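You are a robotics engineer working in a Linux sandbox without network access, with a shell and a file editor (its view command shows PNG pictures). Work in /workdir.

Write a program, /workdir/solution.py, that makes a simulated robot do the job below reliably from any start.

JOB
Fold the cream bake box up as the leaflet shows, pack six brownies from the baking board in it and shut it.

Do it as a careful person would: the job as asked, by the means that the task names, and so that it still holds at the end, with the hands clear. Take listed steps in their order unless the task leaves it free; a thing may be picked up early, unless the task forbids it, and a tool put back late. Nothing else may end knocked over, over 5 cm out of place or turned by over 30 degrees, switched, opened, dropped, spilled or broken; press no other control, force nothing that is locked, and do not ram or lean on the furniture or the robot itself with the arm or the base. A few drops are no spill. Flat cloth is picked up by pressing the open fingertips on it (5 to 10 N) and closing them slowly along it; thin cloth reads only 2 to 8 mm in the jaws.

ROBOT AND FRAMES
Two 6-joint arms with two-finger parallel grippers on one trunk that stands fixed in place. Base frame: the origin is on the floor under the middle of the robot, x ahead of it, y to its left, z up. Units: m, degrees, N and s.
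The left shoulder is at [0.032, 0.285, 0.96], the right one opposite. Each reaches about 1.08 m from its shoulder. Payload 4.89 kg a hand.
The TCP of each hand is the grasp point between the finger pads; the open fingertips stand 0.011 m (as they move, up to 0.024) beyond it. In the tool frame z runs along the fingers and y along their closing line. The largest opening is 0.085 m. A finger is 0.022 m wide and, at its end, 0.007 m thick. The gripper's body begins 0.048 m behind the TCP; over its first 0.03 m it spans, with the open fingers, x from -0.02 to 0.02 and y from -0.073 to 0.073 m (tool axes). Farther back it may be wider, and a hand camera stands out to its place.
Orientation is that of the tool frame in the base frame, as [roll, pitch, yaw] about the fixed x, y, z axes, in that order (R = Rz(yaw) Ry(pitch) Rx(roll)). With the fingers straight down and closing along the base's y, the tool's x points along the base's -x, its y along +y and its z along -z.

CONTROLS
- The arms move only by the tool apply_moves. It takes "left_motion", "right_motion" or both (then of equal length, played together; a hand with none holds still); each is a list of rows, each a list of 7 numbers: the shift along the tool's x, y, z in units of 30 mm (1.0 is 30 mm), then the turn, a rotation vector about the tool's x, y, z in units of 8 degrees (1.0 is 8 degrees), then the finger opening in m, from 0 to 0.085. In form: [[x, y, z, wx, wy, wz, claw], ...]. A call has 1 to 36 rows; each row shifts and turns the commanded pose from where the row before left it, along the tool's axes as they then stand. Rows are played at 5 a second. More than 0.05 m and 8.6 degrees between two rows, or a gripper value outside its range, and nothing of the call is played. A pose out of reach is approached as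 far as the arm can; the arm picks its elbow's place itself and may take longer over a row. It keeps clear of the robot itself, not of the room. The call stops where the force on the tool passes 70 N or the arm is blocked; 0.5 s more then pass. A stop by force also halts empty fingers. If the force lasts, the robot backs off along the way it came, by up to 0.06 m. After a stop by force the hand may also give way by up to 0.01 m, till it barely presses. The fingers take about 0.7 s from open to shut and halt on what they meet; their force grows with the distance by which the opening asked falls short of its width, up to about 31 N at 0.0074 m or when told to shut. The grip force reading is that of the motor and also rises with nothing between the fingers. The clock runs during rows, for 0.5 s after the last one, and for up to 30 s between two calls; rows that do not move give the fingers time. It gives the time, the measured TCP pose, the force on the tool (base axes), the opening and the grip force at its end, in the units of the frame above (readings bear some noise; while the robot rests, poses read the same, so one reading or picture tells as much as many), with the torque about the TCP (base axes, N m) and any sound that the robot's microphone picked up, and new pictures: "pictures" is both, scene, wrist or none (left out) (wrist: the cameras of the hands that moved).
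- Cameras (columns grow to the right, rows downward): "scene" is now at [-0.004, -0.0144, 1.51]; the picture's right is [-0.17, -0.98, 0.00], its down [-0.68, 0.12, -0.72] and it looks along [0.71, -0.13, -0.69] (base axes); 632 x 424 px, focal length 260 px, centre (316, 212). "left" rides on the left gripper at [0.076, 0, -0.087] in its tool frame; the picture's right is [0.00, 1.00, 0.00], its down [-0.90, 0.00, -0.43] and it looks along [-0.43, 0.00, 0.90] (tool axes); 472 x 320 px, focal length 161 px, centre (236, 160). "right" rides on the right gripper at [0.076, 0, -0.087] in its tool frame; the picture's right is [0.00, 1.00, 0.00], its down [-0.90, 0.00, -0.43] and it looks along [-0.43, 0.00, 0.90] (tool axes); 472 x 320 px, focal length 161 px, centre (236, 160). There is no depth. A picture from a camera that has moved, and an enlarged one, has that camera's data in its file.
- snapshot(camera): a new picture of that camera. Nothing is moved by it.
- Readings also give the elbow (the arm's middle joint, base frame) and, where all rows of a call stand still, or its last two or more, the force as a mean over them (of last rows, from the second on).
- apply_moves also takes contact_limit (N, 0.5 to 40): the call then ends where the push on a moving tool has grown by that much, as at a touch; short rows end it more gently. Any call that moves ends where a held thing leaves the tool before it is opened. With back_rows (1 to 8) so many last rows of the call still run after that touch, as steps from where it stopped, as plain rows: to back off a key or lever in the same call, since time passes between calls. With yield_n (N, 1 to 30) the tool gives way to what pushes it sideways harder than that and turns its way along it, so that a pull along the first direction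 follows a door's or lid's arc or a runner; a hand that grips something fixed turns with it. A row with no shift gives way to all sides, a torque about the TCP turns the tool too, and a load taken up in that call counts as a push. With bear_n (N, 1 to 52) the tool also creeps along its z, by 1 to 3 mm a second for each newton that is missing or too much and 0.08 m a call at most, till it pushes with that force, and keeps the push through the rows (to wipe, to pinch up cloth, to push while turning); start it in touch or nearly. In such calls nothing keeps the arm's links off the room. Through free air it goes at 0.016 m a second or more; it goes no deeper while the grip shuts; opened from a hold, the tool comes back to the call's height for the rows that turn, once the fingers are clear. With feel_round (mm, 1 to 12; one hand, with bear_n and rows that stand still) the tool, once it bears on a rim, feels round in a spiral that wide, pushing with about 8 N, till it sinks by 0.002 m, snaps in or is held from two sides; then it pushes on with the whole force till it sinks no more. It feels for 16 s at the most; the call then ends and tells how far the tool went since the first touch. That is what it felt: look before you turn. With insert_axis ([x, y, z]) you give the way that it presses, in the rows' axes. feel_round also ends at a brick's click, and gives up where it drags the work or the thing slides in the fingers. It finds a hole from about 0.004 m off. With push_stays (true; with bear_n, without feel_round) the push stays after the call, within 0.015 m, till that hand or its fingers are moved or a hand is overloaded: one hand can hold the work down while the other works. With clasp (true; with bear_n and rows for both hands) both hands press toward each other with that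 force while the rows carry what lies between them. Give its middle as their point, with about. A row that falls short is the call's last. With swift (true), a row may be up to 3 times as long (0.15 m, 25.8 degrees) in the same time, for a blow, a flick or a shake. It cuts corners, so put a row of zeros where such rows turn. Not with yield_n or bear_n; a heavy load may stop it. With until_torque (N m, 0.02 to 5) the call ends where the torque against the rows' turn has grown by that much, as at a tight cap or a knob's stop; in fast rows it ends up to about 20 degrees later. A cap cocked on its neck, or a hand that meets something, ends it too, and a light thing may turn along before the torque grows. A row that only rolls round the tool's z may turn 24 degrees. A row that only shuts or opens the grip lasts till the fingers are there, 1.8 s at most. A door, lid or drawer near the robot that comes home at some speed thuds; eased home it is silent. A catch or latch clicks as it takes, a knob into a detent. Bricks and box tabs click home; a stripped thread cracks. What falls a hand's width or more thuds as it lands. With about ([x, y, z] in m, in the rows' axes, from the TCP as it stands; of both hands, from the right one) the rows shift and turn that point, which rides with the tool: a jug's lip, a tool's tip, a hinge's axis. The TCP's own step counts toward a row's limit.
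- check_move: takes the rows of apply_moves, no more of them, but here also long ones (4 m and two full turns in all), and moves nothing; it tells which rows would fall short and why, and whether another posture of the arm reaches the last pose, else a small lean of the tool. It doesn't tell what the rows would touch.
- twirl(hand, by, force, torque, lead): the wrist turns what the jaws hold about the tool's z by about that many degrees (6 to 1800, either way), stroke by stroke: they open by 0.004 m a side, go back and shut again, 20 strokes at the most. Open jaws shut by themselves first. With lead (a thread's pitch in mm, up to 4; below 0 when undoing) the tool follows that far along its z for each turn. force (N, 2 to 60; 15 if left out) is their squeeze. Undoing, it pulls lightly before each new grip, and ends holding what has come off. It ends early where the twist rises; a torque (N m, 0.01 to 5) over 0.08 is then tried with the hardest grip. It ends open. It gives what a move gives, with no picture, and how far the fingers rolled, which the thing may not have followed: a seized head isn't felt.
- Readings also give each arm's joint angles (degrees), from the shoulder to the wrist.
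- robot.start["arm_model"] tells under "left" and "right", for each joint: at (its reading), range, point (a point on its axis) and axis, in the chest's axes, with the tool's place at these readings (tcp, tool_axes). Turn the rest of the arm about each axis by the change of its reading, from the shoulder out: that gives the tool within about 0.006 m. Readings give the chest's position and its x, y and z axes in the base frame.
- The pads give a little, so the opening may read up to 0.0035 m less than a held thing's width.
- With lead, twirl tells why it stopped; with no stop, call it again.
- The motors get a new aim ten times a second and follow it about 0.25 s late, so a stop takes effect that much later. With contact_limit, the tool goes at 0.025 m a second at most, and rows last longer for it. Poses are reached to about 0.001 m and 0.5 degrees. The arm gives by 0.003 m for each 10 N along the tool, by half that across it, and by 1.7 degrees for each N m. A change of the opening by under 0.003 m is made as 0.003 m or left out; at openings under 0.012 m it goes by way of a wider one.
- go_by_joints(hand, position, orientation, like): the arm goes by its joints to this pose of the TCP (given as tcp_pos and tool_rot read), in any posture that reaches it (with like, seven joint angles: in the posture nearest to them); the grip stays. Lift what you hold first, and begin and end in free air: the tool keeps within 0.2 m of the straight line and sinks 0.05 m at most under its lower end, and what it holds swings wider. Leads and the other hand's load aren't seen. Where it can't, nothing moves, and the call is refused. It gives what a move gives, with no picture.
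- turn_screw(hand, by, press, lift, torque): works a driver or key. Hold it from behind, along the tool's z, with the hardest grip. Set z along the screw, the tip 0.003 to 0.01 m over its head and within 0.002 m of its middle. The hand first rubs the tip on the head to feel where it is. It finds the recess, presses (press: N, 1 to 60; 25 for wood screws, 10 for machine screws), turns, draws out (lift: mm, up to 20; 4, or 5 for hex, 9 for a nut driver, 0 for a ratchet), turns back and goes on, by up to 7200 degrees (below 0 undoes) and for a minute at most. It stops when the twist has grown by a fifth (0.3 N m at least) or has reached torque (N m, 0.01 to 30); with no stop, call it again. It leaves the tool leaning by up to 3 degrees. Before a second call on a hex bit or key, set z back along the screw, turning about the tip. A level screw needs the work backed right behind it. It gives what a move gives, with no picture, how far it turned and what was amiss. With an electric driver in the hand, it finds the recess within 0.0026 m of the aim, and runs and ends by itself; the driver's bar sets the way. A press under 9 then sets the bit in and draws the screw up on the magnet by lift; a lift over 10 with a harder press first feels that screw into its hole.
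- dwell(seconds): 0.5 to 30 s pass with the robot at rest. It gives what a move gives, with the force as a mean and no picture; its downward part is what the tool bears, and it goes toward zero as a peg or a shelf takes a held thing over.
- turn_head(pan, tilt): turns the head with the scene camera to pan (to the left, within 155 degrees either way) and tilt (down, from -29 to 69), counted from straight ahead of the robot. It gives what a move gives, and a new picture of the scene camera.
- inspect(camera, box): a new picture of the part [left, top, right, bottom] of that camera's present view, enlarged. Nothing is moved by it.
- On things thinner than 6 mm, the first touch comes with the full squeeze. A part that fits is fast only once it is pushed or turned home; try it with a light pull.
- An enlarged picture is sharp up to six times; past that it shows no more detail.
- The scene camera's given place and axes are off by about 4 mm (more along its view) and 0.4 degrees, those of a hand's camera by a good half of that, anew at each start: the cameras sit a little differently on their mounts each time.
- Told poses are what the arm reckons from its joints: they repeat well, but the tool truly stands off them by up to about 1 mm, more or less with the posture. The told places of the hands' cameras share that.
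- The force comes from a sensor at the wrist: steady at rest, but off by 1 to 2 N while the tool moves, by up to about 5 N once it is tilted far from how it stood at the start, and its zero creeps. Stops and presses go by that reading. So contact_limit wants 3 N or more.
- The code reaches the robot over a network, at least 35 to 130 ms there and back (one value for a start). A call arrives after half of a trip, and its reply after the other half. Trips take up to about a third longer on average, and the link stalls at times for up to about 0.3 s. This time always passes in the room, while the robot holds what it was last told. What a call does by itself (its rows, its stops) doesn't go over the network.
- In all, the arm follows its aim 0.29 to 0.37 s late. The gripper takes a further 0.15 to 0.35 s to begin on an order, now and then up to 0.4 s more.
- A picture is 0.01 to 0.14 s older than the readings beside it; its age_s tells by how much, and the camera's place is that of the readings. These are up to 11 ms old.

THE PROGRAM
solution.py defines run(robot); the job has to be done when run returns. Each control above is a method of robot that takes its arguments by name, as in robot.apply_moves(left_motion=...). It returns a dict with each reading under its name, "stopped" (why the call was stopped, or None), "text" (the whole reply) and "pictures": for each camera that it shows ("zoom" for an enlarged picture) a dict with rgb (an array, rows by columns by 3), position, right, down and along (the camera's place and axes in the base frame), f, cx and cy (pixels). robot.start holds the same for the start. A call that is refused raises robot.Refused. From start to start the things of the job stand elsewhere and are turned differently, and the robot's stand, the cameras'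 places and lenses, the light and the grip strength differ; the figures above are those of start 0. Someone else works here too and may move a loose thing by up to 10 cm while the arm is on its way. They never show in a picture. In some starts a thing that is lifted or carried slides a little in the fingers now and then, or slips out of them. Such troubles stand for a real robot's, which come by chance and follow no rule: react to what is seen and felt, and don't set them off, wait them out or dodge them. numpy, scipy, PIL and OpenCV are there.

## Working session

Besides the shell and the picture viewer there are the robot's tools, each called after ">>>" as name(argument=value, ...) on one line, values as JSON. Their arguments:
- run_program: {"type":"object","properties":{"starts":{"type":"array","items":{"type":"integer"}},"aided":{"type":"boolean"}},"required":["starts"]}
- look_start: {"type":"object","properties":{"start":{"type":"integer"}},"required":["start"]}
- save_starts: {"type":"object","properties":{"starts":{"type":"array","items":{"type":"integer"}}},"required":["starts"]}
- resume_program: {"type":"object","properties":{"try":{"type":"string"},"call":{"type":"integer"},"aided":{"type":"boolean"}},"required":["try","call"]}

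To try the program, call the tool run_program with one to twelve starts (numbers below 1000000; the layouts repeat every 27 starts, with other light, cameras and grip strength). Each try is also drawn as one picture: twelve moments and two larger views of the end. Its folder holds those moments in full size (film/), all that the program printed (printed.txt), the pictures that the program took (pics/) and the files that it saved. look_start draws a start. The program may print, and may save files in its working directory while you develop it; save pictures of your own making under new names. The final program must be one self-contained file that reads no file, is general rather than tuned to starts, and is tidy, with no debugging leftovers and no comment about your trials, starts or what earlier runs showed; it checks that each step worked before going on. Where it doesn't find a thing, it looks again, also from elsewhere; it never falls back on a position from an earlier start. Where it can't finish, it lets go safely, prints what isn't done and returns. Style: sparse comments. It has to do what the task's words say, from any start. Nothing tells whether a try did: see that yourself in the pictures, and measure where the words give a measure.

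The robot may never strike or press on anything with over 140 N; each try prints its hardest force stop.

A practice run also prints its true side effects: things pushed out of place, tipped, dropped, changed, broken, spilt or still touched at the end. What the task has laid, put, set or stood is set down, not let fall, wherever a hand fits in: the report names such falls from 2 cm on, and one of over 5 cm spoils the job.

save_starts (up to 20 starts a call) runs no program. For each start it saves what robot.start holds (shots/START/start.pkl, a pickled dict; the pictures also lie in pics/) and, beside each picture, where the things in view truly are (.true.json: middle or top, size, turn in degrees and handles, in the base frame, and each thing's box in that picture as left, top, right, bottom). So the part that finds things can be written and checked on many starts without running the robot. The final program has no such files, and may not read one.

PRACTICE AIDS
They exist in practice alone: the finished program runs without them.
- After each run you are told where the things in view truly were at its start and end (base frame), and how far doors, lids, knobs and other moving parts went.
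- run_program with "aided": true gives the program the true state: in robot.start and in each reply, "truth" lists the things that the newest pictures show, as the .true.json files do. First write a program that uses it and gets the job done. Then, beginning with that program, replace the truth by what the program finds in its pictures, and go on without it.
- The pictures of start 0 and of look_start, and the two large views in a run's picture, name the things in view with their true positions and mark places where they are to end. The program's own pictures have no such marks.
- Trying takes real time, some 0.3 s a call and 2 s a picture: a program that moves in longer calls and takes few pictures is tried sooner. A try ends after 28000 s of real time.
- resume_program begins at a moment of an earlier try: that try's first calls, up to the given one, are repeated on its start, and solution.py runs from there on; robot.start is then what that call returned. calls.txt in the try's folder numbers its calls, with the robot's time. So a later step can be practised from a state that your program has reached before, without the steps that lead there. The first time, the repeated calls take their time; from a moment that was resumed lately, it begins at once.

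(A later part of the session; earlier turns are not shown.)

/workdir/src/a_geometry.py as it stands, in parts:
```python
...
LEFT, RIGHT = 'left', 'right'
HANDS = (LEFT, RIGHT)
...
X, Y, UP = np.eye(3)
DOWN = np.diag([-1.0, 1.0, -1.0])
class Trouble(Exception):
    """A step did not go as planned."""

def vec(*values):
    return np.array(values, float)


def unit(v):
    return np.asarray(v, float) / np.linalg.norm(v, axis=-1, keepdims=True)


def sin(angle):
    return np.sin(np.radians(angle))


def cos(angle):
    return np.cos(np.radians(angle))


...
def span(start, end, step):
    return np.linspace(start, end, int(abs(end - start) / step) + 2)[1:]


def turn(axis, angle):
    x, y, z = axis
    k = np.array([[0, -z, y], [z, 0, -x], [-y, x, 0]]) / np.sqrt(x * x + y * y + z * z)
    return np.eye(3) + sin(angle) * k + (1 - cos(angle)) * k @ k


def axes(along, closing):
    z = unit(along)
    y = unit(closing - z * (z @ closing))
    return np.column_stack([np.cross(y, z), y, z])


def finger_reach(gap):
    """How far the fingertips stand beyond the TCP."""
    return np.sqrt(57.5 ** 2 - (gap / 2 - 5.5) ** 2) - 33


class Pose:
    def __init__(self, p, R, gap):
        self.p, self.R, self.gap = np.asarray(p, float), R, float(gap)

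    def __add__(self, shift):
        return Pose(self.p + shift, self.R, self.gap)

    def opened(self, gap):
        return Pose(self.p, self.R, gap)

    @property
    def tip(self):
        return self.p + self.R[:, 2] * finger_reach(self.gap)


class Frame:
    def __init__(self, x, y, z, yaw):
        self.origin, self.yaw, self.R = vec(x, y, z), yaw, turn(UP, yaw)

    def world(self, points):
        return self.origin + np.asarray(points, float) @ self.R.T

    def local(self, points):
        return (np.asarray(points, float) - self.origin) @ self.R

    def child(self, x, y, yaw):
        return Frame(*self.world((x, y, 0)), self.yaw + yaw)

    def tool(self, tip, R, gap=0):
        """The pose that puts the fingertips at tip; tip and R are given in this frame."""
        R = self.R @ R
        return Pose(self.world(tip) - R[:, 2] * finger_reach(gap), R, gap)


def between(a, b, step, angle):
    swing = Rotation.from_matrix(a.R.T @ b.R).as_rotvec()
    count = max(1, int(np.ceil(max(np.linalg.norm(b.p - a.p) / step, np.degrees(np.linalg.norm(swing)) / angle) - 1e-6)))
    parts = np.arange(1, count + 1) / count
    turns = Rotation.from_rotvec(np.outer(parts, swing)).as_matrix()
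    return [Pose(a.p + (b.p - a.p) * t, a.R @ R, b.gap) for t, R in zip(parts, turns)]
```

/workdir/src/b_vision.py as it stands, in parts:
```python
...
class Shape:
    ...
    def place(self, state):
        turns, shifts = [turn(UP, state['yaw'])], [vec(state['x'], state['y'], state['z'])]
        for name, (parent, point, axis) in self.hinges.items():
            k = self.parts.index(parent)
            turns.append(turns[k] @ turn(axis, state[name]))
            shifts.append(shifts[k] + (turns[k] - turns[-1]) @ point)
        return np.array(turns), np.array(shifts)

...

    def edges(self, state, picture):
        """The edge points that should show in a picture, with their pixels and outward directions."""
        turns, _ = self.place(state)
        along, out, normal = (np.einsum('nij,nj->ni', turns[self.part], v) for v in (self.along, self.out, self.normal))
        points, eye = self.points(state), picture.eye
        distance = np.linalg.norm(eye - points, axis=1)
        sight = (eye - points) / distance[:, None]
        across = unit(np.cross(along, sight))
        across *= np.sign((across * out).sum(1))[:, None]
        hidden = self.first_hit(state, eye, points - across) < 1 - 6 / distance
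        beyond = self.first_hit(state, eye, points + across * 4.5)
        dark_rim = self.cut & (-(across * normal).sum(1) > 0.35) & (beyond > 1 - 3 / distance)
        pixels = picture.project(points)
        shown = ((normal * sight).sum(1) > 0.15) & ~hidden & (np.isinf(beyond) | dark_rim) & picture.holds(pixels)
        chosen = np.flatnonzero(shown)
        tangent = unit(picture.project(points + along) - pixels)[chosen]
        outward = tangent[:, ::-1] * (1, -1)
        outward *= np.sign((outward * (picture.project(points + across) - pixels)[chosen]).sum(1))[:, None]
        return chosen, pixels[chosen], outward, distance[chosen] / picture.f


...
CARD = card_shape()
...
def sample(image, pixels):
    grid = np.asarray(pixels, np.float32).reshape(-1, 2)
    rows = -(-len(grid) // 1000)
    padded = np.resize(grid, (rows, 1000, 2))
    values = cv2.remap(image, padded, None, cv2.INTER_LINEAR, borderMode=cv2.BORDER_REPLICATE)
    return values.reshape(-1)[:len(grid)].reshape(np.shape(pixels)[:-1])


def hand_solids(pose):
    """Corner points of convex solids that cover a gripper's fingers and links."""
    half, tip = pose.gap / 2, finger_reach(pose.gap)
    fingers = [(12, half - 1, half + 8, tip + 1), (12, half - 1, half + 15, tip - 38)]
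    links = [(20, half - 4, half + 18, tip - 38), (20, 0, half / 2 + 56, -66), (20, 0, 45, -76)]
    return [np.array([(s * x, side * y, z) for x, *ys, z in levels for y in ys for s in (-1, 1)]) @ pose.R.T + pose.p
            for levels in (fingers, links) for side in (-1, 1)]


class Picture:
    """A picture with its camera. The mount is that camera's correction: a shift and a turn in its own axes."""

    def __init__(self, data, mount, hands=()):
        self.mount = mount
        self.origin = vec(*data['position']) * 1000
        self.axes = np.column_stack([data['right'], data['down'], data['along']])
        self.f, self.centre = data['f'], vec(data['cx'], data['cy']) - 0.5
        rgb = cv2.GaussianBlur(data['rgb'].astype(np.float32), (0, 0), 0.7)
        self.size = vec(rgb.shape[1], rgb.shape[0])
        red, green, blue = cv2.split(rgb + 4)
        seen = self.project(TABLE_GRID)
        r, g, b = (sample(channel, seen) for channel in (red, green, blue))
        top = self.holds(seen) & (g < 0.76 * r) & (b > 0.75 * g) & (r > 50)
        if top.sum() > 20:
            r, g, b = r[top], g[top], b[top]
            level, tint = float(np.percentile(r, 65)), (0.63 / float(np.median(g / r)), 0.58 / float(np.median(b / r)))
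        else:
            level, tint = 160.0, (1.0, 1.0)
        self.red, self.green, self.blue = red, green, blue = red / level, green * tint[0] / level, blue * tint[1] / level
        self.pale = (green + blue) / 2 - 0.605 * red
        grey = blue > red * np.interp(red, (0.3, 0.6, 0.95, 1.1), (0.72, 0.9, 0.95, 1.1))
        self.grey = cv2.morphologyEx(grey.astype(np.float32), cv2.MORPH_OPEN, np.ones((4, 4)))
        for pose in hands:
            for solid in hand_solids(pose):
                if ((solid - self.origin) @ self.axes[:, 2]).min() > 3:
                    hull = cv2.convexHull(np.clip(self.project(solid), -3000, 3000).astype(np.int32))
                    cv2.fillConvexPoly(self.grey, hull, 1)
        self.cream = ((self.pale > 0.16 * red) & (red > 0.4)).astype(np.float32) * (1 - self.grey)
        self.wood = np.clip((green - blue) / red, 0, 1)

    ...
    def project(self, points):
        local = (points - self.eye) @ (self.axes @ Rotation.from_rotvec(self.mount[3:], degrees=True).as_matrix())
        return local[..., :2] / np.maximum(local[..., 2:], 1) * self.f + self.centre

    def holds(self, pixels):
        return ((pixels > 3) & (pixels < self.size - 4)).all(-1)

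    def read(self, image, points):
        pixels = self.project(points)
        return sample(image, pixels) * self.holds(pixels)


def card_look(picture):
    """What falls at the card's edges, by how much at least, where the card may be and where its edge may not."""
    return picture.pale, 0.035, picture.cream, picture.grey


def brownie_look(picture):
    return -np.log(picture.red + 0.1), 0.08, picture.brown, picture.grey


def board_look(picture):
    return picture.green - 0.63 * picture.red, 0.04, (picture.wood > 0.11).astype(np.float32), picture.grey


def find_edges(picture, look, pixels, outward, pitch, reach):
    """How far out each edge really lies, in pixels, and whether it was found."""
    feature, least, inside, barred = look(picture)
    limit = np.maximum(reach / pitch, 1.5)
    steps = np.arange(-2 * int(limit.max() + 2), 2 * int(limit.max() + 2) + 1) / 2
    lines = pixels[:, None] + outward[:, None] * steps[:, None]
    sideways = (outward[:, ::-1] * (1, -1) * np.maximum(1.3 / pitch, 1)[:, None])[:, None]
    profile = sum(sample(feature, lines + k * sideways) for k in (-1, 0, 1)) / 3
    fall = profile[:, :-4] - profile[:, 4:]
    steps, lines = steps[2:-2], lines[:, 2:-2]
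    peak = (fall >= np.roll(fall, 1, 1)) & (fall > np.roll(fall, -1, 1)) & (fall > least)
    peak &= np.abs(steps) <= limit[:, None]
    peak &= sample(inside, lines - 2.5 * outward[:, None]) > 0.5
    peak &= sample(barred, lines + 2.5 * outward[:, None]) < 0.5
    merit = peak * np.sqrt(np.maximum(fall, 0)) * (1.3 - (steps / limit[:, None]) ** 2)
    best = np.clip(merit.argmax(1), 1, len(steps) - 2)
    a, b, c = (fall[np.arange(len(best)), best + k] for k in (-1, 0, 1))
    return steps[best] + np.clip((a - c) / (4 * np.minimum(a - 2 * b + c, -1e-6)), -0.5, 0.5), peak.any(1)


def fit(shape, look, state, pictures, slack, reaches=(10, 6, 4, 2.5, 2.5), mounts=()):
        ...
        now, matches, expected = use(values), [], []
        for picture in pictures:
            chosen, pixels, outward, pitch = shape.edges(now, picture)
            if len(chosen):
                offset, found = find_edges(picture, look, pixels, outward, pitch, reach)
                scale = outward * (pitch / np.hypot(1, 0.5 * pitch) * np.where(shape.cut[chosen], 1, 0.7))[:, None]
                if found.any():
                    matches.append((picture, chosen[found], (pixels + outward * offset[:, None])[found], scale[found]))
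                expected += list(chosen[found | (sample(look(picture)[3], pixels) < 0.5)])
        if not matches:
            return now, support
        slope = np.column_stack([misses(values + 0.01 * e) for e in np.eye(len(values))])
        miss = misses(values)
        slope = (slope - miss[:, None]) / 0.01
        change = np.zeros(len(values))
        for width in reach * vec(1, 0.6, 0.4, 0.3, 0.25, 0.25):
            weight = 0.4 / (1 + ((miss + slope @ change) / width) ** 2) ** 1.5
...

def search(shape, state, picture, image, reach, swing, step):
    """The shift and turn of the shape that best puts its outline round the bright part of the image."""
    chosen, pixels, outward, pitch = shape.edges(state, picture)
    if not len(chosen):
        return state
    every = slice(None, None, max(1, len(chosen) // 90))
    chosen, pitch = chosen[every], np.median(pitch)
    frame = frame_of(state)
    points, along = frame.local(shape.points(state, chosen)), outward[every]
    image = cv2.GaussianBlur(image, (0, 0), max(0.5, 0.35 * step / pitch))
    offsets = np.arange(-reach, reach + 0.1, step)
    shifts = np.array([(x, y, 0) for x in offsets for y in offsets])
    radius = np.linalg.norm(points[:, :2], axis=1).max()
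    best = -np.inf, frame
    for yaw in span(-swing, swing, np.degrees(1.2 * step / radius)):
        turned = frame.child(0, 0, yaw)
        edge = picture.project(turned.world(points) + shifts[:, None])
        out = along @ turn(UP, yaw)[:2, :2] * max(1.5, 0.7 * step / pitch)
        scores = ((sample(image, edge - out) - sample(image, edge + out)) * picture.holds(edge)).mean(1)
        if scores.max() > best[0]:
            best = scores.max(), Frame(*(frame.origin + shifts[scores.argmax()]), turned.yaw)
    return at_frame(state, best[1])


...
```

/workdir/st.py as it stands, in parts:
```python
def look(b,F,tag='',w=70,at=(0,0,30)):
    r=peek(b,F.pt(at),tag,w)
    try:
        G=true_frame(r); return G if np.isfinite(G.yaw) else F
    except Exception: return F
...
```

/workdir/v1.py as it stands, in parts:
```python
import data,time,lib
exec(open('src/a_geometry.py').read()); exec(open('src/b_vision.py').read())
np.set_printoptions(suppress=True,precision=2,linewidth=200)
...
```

```bash
cd /workdir; python3 - <<'EOF'
s=open('src/a_geometry.py').read()
a=s.index("class Pose:"); b=s.index("class Frame:")
s=s[:a]+'''class Pose:
    """A tool pose with the finger gap, and the pace (mm a row) at which the hand goes there."""

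    def __init__(self, p, R, gap, pace=45):
        self.p, self.R, self.gap, self.pace = np.asarray(p, float), R, float(gap), pace

    def __add__(self, shift):
        return Pose(self.p + shift, self.R, self.gap, self.pace)

    def opened(self, gap):
        return Pose(self.p, self.R, gap, self.pace)

    def rolled(self):
        return Pose(self.p, self.R * (-1, -1, 1), self.gap, self.pace)


'''+s[b:]
a=s.index("def between(")
s=s[:a]+'''def slow(pace, poses):
    return [Pose(pose.p, pose.R, pose.gap, pace) for pose in poses]


def between(a, b, step, angle):
    swing = Rotation.from_matrix(a.R.T @ b.R).as_rotvec()
    rows = max(np.linalg.norm(b.p - a.p) / step, np.degrees(np.linalg.norm(swing)) / angle)
    parts = np.linspace(0, 1, max(1, int(np.ceil(rows - 1e-6))) + 1)[1:]
    turns = Rotation.from_rotvec(np.outer(parts, swing)).as_matrix()
    return [Pose(a.p + (b.p - a.p) * t, a.R @ R, b.gap) for t, R in zip(parts, turns)]


'''
s=s.replace('''def vec(''','''class Slipped(Trouble):
    """A held thing has left the fingers."""


def vec(''')
open('src/a_geometry.py','w').write(s)

s=open('src/b_vision.py').read()
a=s.index("def hand_solids"); b=s.index("class Picture:")
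s=s[:a]+s[b:]
s=s.replace("def __init__(self, data, mount, hands=()):","def __init__(self, data, mount, solids):")
s=s.replace('''        for pose in hands:
            for solid in hand_solids(pose):
                if ((solid - self.origin) @ self.axes[:, 2]).min() > 3:
                    hull = cv2.convexHull(np.clip(self.project(solid), -3000, 3000).astype(np.int32))
                    cv2.fillConvexPoly(self.grey, hull, 1)
''','''        for solid in solids:
            if ((solid - self.origin) @ self.axes[:, 2]).min() > 3:
                cv2.fillConvexPoly(self.grey, cv2.convexHull(self.project(solid).astype(np.int32)), 1)
''')
s=s.replace('''    def edges(self, state, picture):
        """The edge points that should show in a picture, with their pixels and outward directions."""
        turns, _ = self.place(state)
        along, out, normal = (np.einsum('nij,nj->ni', turns[self.part], v) for v in (self.along, self.out, self.normal))
        points, eye = self.points(state), picture.eye
''','''    def riding_on(self, hinge):
        """The parts that this hinge moves."""
        parts = [hinge]
        for name, (parent, _, _) in self.hinges.items():
            parts += [name] if parent in parts else []
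        return parts

    def edges(self, state, picture, parts=None):
        """The edge points that should show in a picture, their pixels, outward directions and mm per pixel."""
        among = np.flatnonzero(np.isin(self.part, [self.parts.index(part) for part in parts or self.parts]))
        turns = self.place(state)[0][self.part[among]]
        along, out, normal = (np.einsum('nij,nj->ni', turns, v[among]) for v in (self.along, self.out, self.normal))
        points, eye = self.points(state, among), picture.eye
''')
s=s.replace("dark_rim = self.cut & (","dark_rim = self.cut[among] & (")
s=s.replace('''picture.holds(pixels)
        chosen = np.flatnonzero(shown)
''','''picture.holds(pixels)
        chosen = np.flatnonzero(shown & (sample(picture.grey, pixels) < 0.5))
''')
s=s.replace("return chosen, pixels[chosen], outward, distance[chosen] / picture.f","return among[chosen], pixels[chosen], outward, distance[chosen] / picture.f")
s=s.replace("expected += list(chosen[found | (sample(look(picture)[3], pixels) < 0.5)])","expected += list(chosen)")
s=s.replace("picture.cream, picture.grey","picture.cream").replace("picture.brown, picture.grey","picture.brown").replace("astype(np.float32), picture.grey","astype(np.float32)")
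s=s.replace("feature, least, inside, barred = look(picture)","feature, least, inside = look(picture)").replace("sample(barred, lines","sample(picture.grey, lines")
s=s.replace('"""What falls at the card\'s edges, by how much at least, where the card may be and where its edge may not."""','"""The image that falls at the card\'s edges, by how much at least, and where the card may be."""')
s=s.replace('''def search(''','''def scan_hinge(state, pictures, hinge, low, high):
    """The angle of one hinge of the card that the edges in the pictures bear out best."""
    parts = CARD.riding_on(hinge)
    moved = np.linalg.norm(CARD.points({**state, hinge: state[hinge] + 1}) - CARD.points(state), axis=1).max()

    def merit(angle):
        total = -abs(angle - state[hinge]) / 30
        for picture in pictures:
            chosen, pixels, outward, pitch = CARD.edges({**state, hinge: angle}, picture, parts)
            if len(chosen):
                offset, found = find_edges(picture, card_look, pixels, outward, pitch, 3)
                total += (found * (1 - (offset * pitch / 4.5) ** 2) - 0.4).sum()
        return total

    return max([state[hinge], low, *span(low, high, 3.5 / moved)], key=merit)


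def search(''')
s=s.replace("    grid = np.asarray(pixels, np.float32).reshape(-1, 2)\n    rows = -(-len(grid) // 1000)\n    padded = np.resize(grid, (rows, 1000, 2))","    grid = np.asarray(pixels, np.float32).reshape(-1, 2)\n    padded = np.resize(grid, (len(grid) // 1000 + 1, 1000, 2))")
open('src/b_vision.py','w').write(s)
EOF
cat > src/c_robot.py <<'EOF'
# ---------------------------------------------------------------- arms and cameras

JOINTS = [0, 1, 3, 4, 5, 6]
HAND_CAMERA = vec(76, 0, -87)
REST = {LEFT: Pose((520, 580, 1020), DOWN, 0), RIGHT: Pose((500, -600, 1020), DOWN, 0)}
BALL = unit([(x, y, z) for x in (-1, 0, 1) for y in (-1, 0, 1) for z in (-1, 0, 1) if x or y or z])


class Arm:
    """One arm's kinematics, with a margin at the ends of its joints."""

    def __init__(self, model, chest):
        self.zero = vec(*model['at'])[JOINTS]
        self.limits = np.array(model['range'])[JOINTS] + np.outer([5, 5, 16, 5, 5, 7], [1, -1])
        self.points = (np.array(model['point'])[JOINTS] + chest) * 1000
        self.axes = unit(np.array(model['axis'])[JOINTS])
        self.tcp = (vec(*model['tcp']) + chest) * 1000
        self.tool = Rotation.from_matrix(np.transpose(model['tool_axes'])).as_matrix()

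    def forward(self, joints):
        R, shift, points, directions = np.eye(3), np.zeros(3), [], []
        turns = Rotation.from_rotvec(self.axes * (joints - self.zero)[:, None], degrees=True).as_matrix()
        for point, axis, step in zip(self.points, self.axes, turns):
            points.append(R @ point + shift)
            directions.append(R @ axis)
            R = R @ step
            shift = points[-1] - R @ point
        return R @ self.tcp + shift, R @ self.tool, np.array(points), np.array(directions)

    def follows(self, joints, path):
        last = Pose(*self.forward(joints)[:2], 0)
        for goal in path:
            for pose in between(last, goal, 60, 15):
                for _ in range(12):
                    p, R, points, directions = self.forward(joints)
                    miss = np.r_[(pose.p - p) / 300, Rotation.from_matrix(pose.R @ R.T).as_rotvec()]
                    if np.abs(miss).max() < 3e-3:
                        break
                    slope = np.vstack([np.cross(directions, p - points).T / 300, directions.T])
                    step = slope.T @ np.linalg.solve(slope @ slope.T + 1e-4 * np.eye(6), miss)
                    joints = np.clip(joints + np.degrees(step) * min(1, 0.4 / np.abs(step).max()), *self.limits.T)
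                else:
                    return False
            last = goal
        return True


def finger_solids(pose):
    """Corner points of convex solids that cover a gripper's fingers and their links."""
    half, tip = pose.gap / 2, finger_reach(pose.gap)
    fingers = [(12, half - 1, half + 8, tip + 1), (12, half - 1, half + 15, tip - 38)]
    links = [(20, half - 4, half + 18, tip - 38), (20, 0, half / 2 + 56, -66), (20, 0, 45, -76)]
    return [np.array([(s * x, side * y, z) for x, *ys, z in levels for y in ys for s in (-1, 1)]) @ pose.R.T + pose.p
            for levels in (fingers, links) for side in (-1, 1)]


class Hands:
    def __init__(self, robot):
        self.robot, self.reply = robot, robot.start
        self.arms = {hand: Arm(robot.start['arm_model'][hand], robot.start['chest position']) for hand in HANDS}
        self.aim = {hand: self.pose(hand) for hand in HANDS}
        self.pressing = {}
        self.laden = None
        self.clicks = 0

    def pose(self, hand):
        R = Rotation.from_euler('xyz', self.reply[hand + '_tool_rot'], degrees=True).as_matrix()
        return Pose(vec(*self.reply[hand + '_tcp_pos']) * 1000, R, np.clip(self.reply[hand + '_finger_gap'] * 1000, 0, 85))

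    def force(self, hand):
        return vec(*self.reply[hand + '_wrist_force'])

    def joints(self, hand):
        return vec(*self.reply[hand + '_joint angles'])[JOINTS]

    def solids(self, hand):
        pose, points = self.pose(hand), self.arms[hand].forward(self.joints(hand))[2]
        palm, stalk, lens = pose.p + np.array([(0, 0, -110), (30, 0, -95), (85, 0, -100)]) @ pose.R.T
        limbs = [(*points[2:4], 55), (*points[3:5], 62), (*points[4:6], 62), (points[5], palm, 48), (stalk, lens, 28)]
        return finger_solids(pose) + [np.vstack([a + BALL * radius, b + BALL * radius]) for a, b, radius in limbs]

    def rows(self, hand, path):
        rows = []
        for a, b in zip([self.aim[hand], *path], path):
            swing = Rotation.from_matrix(a.R.T @ b.R).as_rotvec(degrees=True)
            rows.append([float(value) for value in (*a.R.T @ (b.p - a.p) / 30, *swing / 8, b.gap / 1000)])
        return rows

    def can(self, hand, path):
        if not self.arms[hand].follows(self.joints(hand), path):
            return False
        spaced = [path[int(k)] for k in np.linspace(0, len(path) - 1, min(len(path), 36))]
        try:
            return 'fall short' not in self.robot.check_move(**{hand + '_motion': self.rows(hand, spaced)})['text']
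        except self.robot.Refused:
            return True

    def go(self, paths, guarded=False):
        """Play the hands' paths together. A guarded move is slow and takes any touch for a mishap."""
        rows = {}
        for hand, path in {**{hand: [pose] for hand, pose in self.pressing.items()}, **paths}.items():
            rows[hand] = [pose for a, b in zip([self.aim[hand], *path], path)
                          for pose in between(a, b, b.pace, min(8, 0.57 * b.pace))]
        count = max(map(len, rows.values()))
        rows = {hand: path + path[-1:] * (count - len(path)) for hand, path in rows.items()}
        for first in range(0, count, 36):
            part = {hand: path[first:first + 36] for hand, path in rows.items()}
            self.reply = self.robot.apply_moves(**{hand + '_motion': self.rows(hand, path) for hand, path in part.items()},
                                                **({'contact_limit': 7} if guarded else {}))
            self.clicks += sum(line.count('click') for line in re.findall(r'heard:.*', self.reply['text']))
            self.aim.update({hand: path[-1] for hand, path in part.items()})
            why = self.reply['stopped']
            if not why and 'out of reach' not in self.reply['text']:
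                continue
            stop = re.search(r'row (\d+)', self.reply['text'])
            row = min(int(stop.group(1)) if stop else 1, len(next(iter(part.values())))) - 1
            for hand, path in part.items():
                if why or hand in paths:
                    self.aim[hand] = self.pose(hand).opened(path[row].gap)
            if not why or 'left the tool' not in why:
                raise Trouble(why or 'a pose was out of reach')
            if self.laden:
                raise Slipped('a held thing left the fingers')
            return self.go({hand: path[first + row:] for hand, path in rows.items()}, guarded)


class Eyes:
    def __init__(self, robot, hands):
        self.robot, self.hands = robot, hands
        self.mounts = {camera: np.zeros(6) for camera in ('scene', *HANDS)}
        self.wide = None

    def picture(self, data, camera):
        return Picture(data, self.mounts[camera], [solid for hand in HANDS for solid in self.hands.solids(hand)])

    def snap(self, camera):
        picture = self.picture(self.robot.snapshot(camera=camera)['pictures'][camera], camera)
        if camera == 'scene':
            self.wide = picture
        return picture

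    def zoom(self, points, margin):
        """The scene camera's enlarged view of these points and margin mm around them."""
        pixels = self.wide.project(points[:, None] + BALL * margin).reshape(-1, 2)
        low = np.clip(pixels.min(0), 0, self.wide.size - 20)
        high = np.clip(pixels.max(0), low + 20, self.wide.size)
        reply = self.robot.inspect(camera='scene', box=[int(value) for value in (*low, *high)])
        return self.picture(reply['pictures']['zoom'], 'scene')


EOF
cat > src/d_strokes.py <<'EOF'
# ---------------------------------------------------------------- strokes
# A stroke is a list of poses for one hand, laid out in the box's frame. Its first pose is in free air.
# Card springs back to about half of its fold, so every crease is bent far past its final angle.

def leaning(toward, tilt):
    return axes(-(toward * sin(tilt) + UP * cos(tilt)), np.cross(UP, toward))


def slanted(out, rise):
    """The tool that points in from the side `out`, `rise` degrees above level, and its upper face's normal."""
    normal = UP * cos(rise) - out * sin(rise)
    return axes(-(out * cos(rise) + UP * sin(rise)), normal), normal


def press_stroke(box, at, toward, tilt, gap, depth):
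    """Hover, nearly touch, press the card to the table with both fingertips."""
    hover, near, pressed = (box.tool((*at, z + 11 * sin(tilt)), leaning(toward, tilt), gap) for z in (75, 9, 3 - depth))
    return [hover, near, *slow(9, [pressed])]


def crease_stroke(box, hinge, out, length, top, rows):
    """Shut fingers slide under an overhanging panel, lift it and bend it over to `top`."""
    R, normal = slanted(out, 42)

    def at(angle, back=0):
        along, under = out * cos(angle) + UP * sin(angle), out * sin(angle) - UP * cos(angle)
        if angle <= 42:
            tip = length * along + 14 * R[:, 2] - 7 * normal
        else:
            tip = (length - 14) * along - 6 * np.clip(3 * cos(angle - 42), -1, 1) * normal
        return box.tool(vec(*hinge, 1.5) + tip + 1.5 * under - back * R[:, 2], R)

    bend = [at(-10), *map(at, span(-10, top, 9)), *[at(top)] * rows]
    return [at(-10, 40), *slow(14, bend), *slow(25, [*map(at, span(top, top / 3, 14)), at(top / 3, 25)])]


def lift_stroke(box, hinge, out, side, edge, radius, top, rows, rest):
    """Shut fingers come from the side under an overhanging panel and swing it up to `top`."""
    R, _ = slanted(side, 42)
    finger = np.array([R @ (x, y * (7 + t / 6), -t) for x in (-11, 11) for y in (-1, 1) for t in range(0, 40, 2)])
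    finger = finger[finger @ side <= 16]

    def at(angle):
        along, under = out * cos(angle) + UP * sin(angle), out * sin(angle) - UP * cos(angle)
        return box.tool(vec(*hinge, 1.5) + side * (edge - 16) + along * radius + under * (1.5 - (finger @ under).min()), R)

    low, step, away = -np.degrees(7 / radius) - 2, min(12, np.degrees(18 / radius)), box.R @ side * 70
    swing = [at(low), *map(at, span(low, top, step)), *[at(top)] * rows, *map(at, span(top, rest - 10, step))]
    return [at(low) + away, *slow(18, swing), at(rest - 10) + away]


def ear_stroke(box, s, t, angle):
    """The open jaws sweep an ear in, then squeeze it against its side wall."""
    up, inward = vec(s * cos(angle), 0, sin(angle)), vec(-s * sin(angle), 0, cos(angle))

    def at(depth, along, height=20, gap=50):
        return box.tool(vec(s * 86.5, t * 88.1, 1.5) + inward * depth + t * Y * along + up * height, axes(-up, inward), gap)

    sweep = [at(33 * sin(a) - 1.5 * cos(a) - 11 * np.clip((100 - a) / 20, 0, 1) - 25, 33 * cos(a) + 1.5 * sin(a) + 11)
             for a in span(-30, 125, 14)]
    return [at(-72, 40, 70), *slow(14, [at(-72, 40), *sweep, at(2, -24), *[at(2, -24, gap=10)] * 5, at(2, -24, 65, 13)])]


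def front_line(angle):
    return vec(0, -cos(angle), sin(angle))


def twist_stroke(box, front, lean):
    """Loose jaws over the inner wall twist a crease into the wall's top."""
    def at(wall, angle, gap, beyond):
        tip = vec(0, -91.5, 1.5) + 51 * front_line(wall) + (beyond + 11 * abs(sin(lean))) * front_line(angle)
        return box.tool(tip, axes(X * sin(lean) - front_line(angle) * cos(lean), -front_line(angle + 90)), gap)

    take = [(front, front, 60, 20), *[(front, front, 8, 20)] * 3, (44, 44, 8, 20), (44, 44, 8, -2)]
    twist = [(42, 60, 8, -2), (39, 75, 8, -1), (36, 90, 8, 1), (32, 105, 8, 3), (29, 120, 8, 3), *[(26, 133, 8, 3)] * 17]
    leave = [(30, 115, 8, 5), (35, 98, 30, 8), (35, 98, 50, 20), (35, 98, 50, 75)]
    return [at(front, front, 60, 72), *(pose for pace, part in ((14, take), (10, twist), (14, leave))
                                        for pose in slow(pace, [at(*values) for values in part]))]


def roll_stroke(box, lean):
    """One finger backs the front wall while the other rolls the inner wall over the ears and down."""
    def at(front, top, inner, rise, radius, gap=None, back=0):
        along, normal, total = vec(0, cos(rise), -sin(rise)), vec(0, sin(rise), cos(rise)), front + top + inner
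        touch = (vec(0, -91.5, 1.5) + 51 * front_line(front) + 7 * front_line(front + top) + 1.5 * front_line(total - 90)
                 + radius * front_line(total) - normal * 7 * np.clip((rise + 100 - total) / 20, 0, 1))
        gap = (touch[1] + 93) / sin(rise) if gap is None else gap
        tip = touch - normal * gap / 2 - along * (back + 11 * abs(sin(lean)))
        return box.tool(tip, axes(along * cos(lean) + X * sin(lean), -normal), gap)

    roll = [(25, 52, 2, 52, 24, 48), (40, 58, 2, 52, 24, 48), (55, 64, 3, 52, 24, 48), (68, 70, 4, 52, 24, 46),
            (80, 76, 5, 54, 24, 44), (90, 84, 8, 56, 26), (90, 90, 15, 62, 28), *[(90, 90, 30, 68, 30)] * 3,
            (90, 90, 45, 78, 36), *[(90, 90, 58, 90, 42)] * 3, *[(90, 88, 68, 98, 45)] * 4, (90, 84, 84, 100, 45),
            *[(90, 80, 95, 100, 45)] * 3, *[(90, 80, 100, 100, 45, 0)] * 7, *[(90, 90, 90, 90, 45, 0)] * 6]
    done = 90, 90, 90, 90, 34, 30
    return [at(*roll[0], 15), *slow(8, [at(*values) for values in roll]), *slow(20, [*[at(*done)] * 3, at(*done, 60)])]


def seat_stroke(box, toward, tilt):
    """Shut fingertips press the rolled wall down till its tabs click into the slots."""
    hover, near, pressed = (box.tool((0, -87.5, z + 11 * sin(tilt)), leaning(toward, tilt)) for z in (85, 64, 38))
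    return [hover, near, *slow(4, [pressed] * 5), *slow(12, [hover])]


def wall_grip(box, s, along, angle, lean, gap, height=23):
    up = vec(s * cos(angle), 0, sin(angle))
    R = axes(-up, X) @ turn(Y, lean)
    return box.tool(vec(s * 86.5, along, 1.5) + up * (height + 11 * abs(sin(lean))), R, gap)


def brownie_grip(spot, lean, gap, height):
    """The jaws across a brownie that stands at spot, closing along the spot's y."""
    return spot.tool((0, 0, height + 11 * abs(sin(lean))), turn(Y, -lean) @ DOWN, gap)


def lid_point(back, lid, along):
    return vec(0, 91.5 + 51.2 * cos(back) + along * cos(back + lid), 1.5 + 51.2 * sin(back) + along * sin(back + lid))


def wing_touch(box, s, back, lid, wing, away=0):
    """Shut fingertips on the outside of a lid wing."""
    inside = vec(0, -sin(back + lid), cos(back + lid))
    point = (lid_point(back, lid, 125) + s * X * (82.1 + away) + 27 * (s * X * cos(wing) + inside * sin(wing))
             + 1.5 * (s * X * sin(wing) - inside * cos(wing)))
    R, normal = slanted(s * X, 38)
    return box.tool(point - 7 * normal, R)


def poke(box, point, normal, along):
    """Shut fingers that point along `along` and just touch the plane through point."""
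    R = axes(along, UP)
    return box.tool(point + normal * (11 * abs(R[:, 0] @ normal) + 7 * abs(R[:, 1] @ normal)), R)


def lid_touch(box, s, lid, away=0):
    outside = vec(0, cos(lid), sin(lid))
    return poke(box, lid_point(90, lid, 135) + outside * (1.5 + away) + s * 15 * X, outside, -vec(s * 0.55, 0.35, 0.75))


def flap_touch(box, s, lid, flap, away=0):
    outside, along = vec(0, cos(lid + flap), sin(lid + flap)), vec(0, -sin(lid + flap), cos(lid + flap))
    point = lid_point(90, lid, 172.8) + 17 * along + outside * (1.5 + away) + s * 40 * X
    return poke(box, point, outside, -vec(s * 0.67, -0.31, 0.67))


EOF
```

```text
(no output)
```

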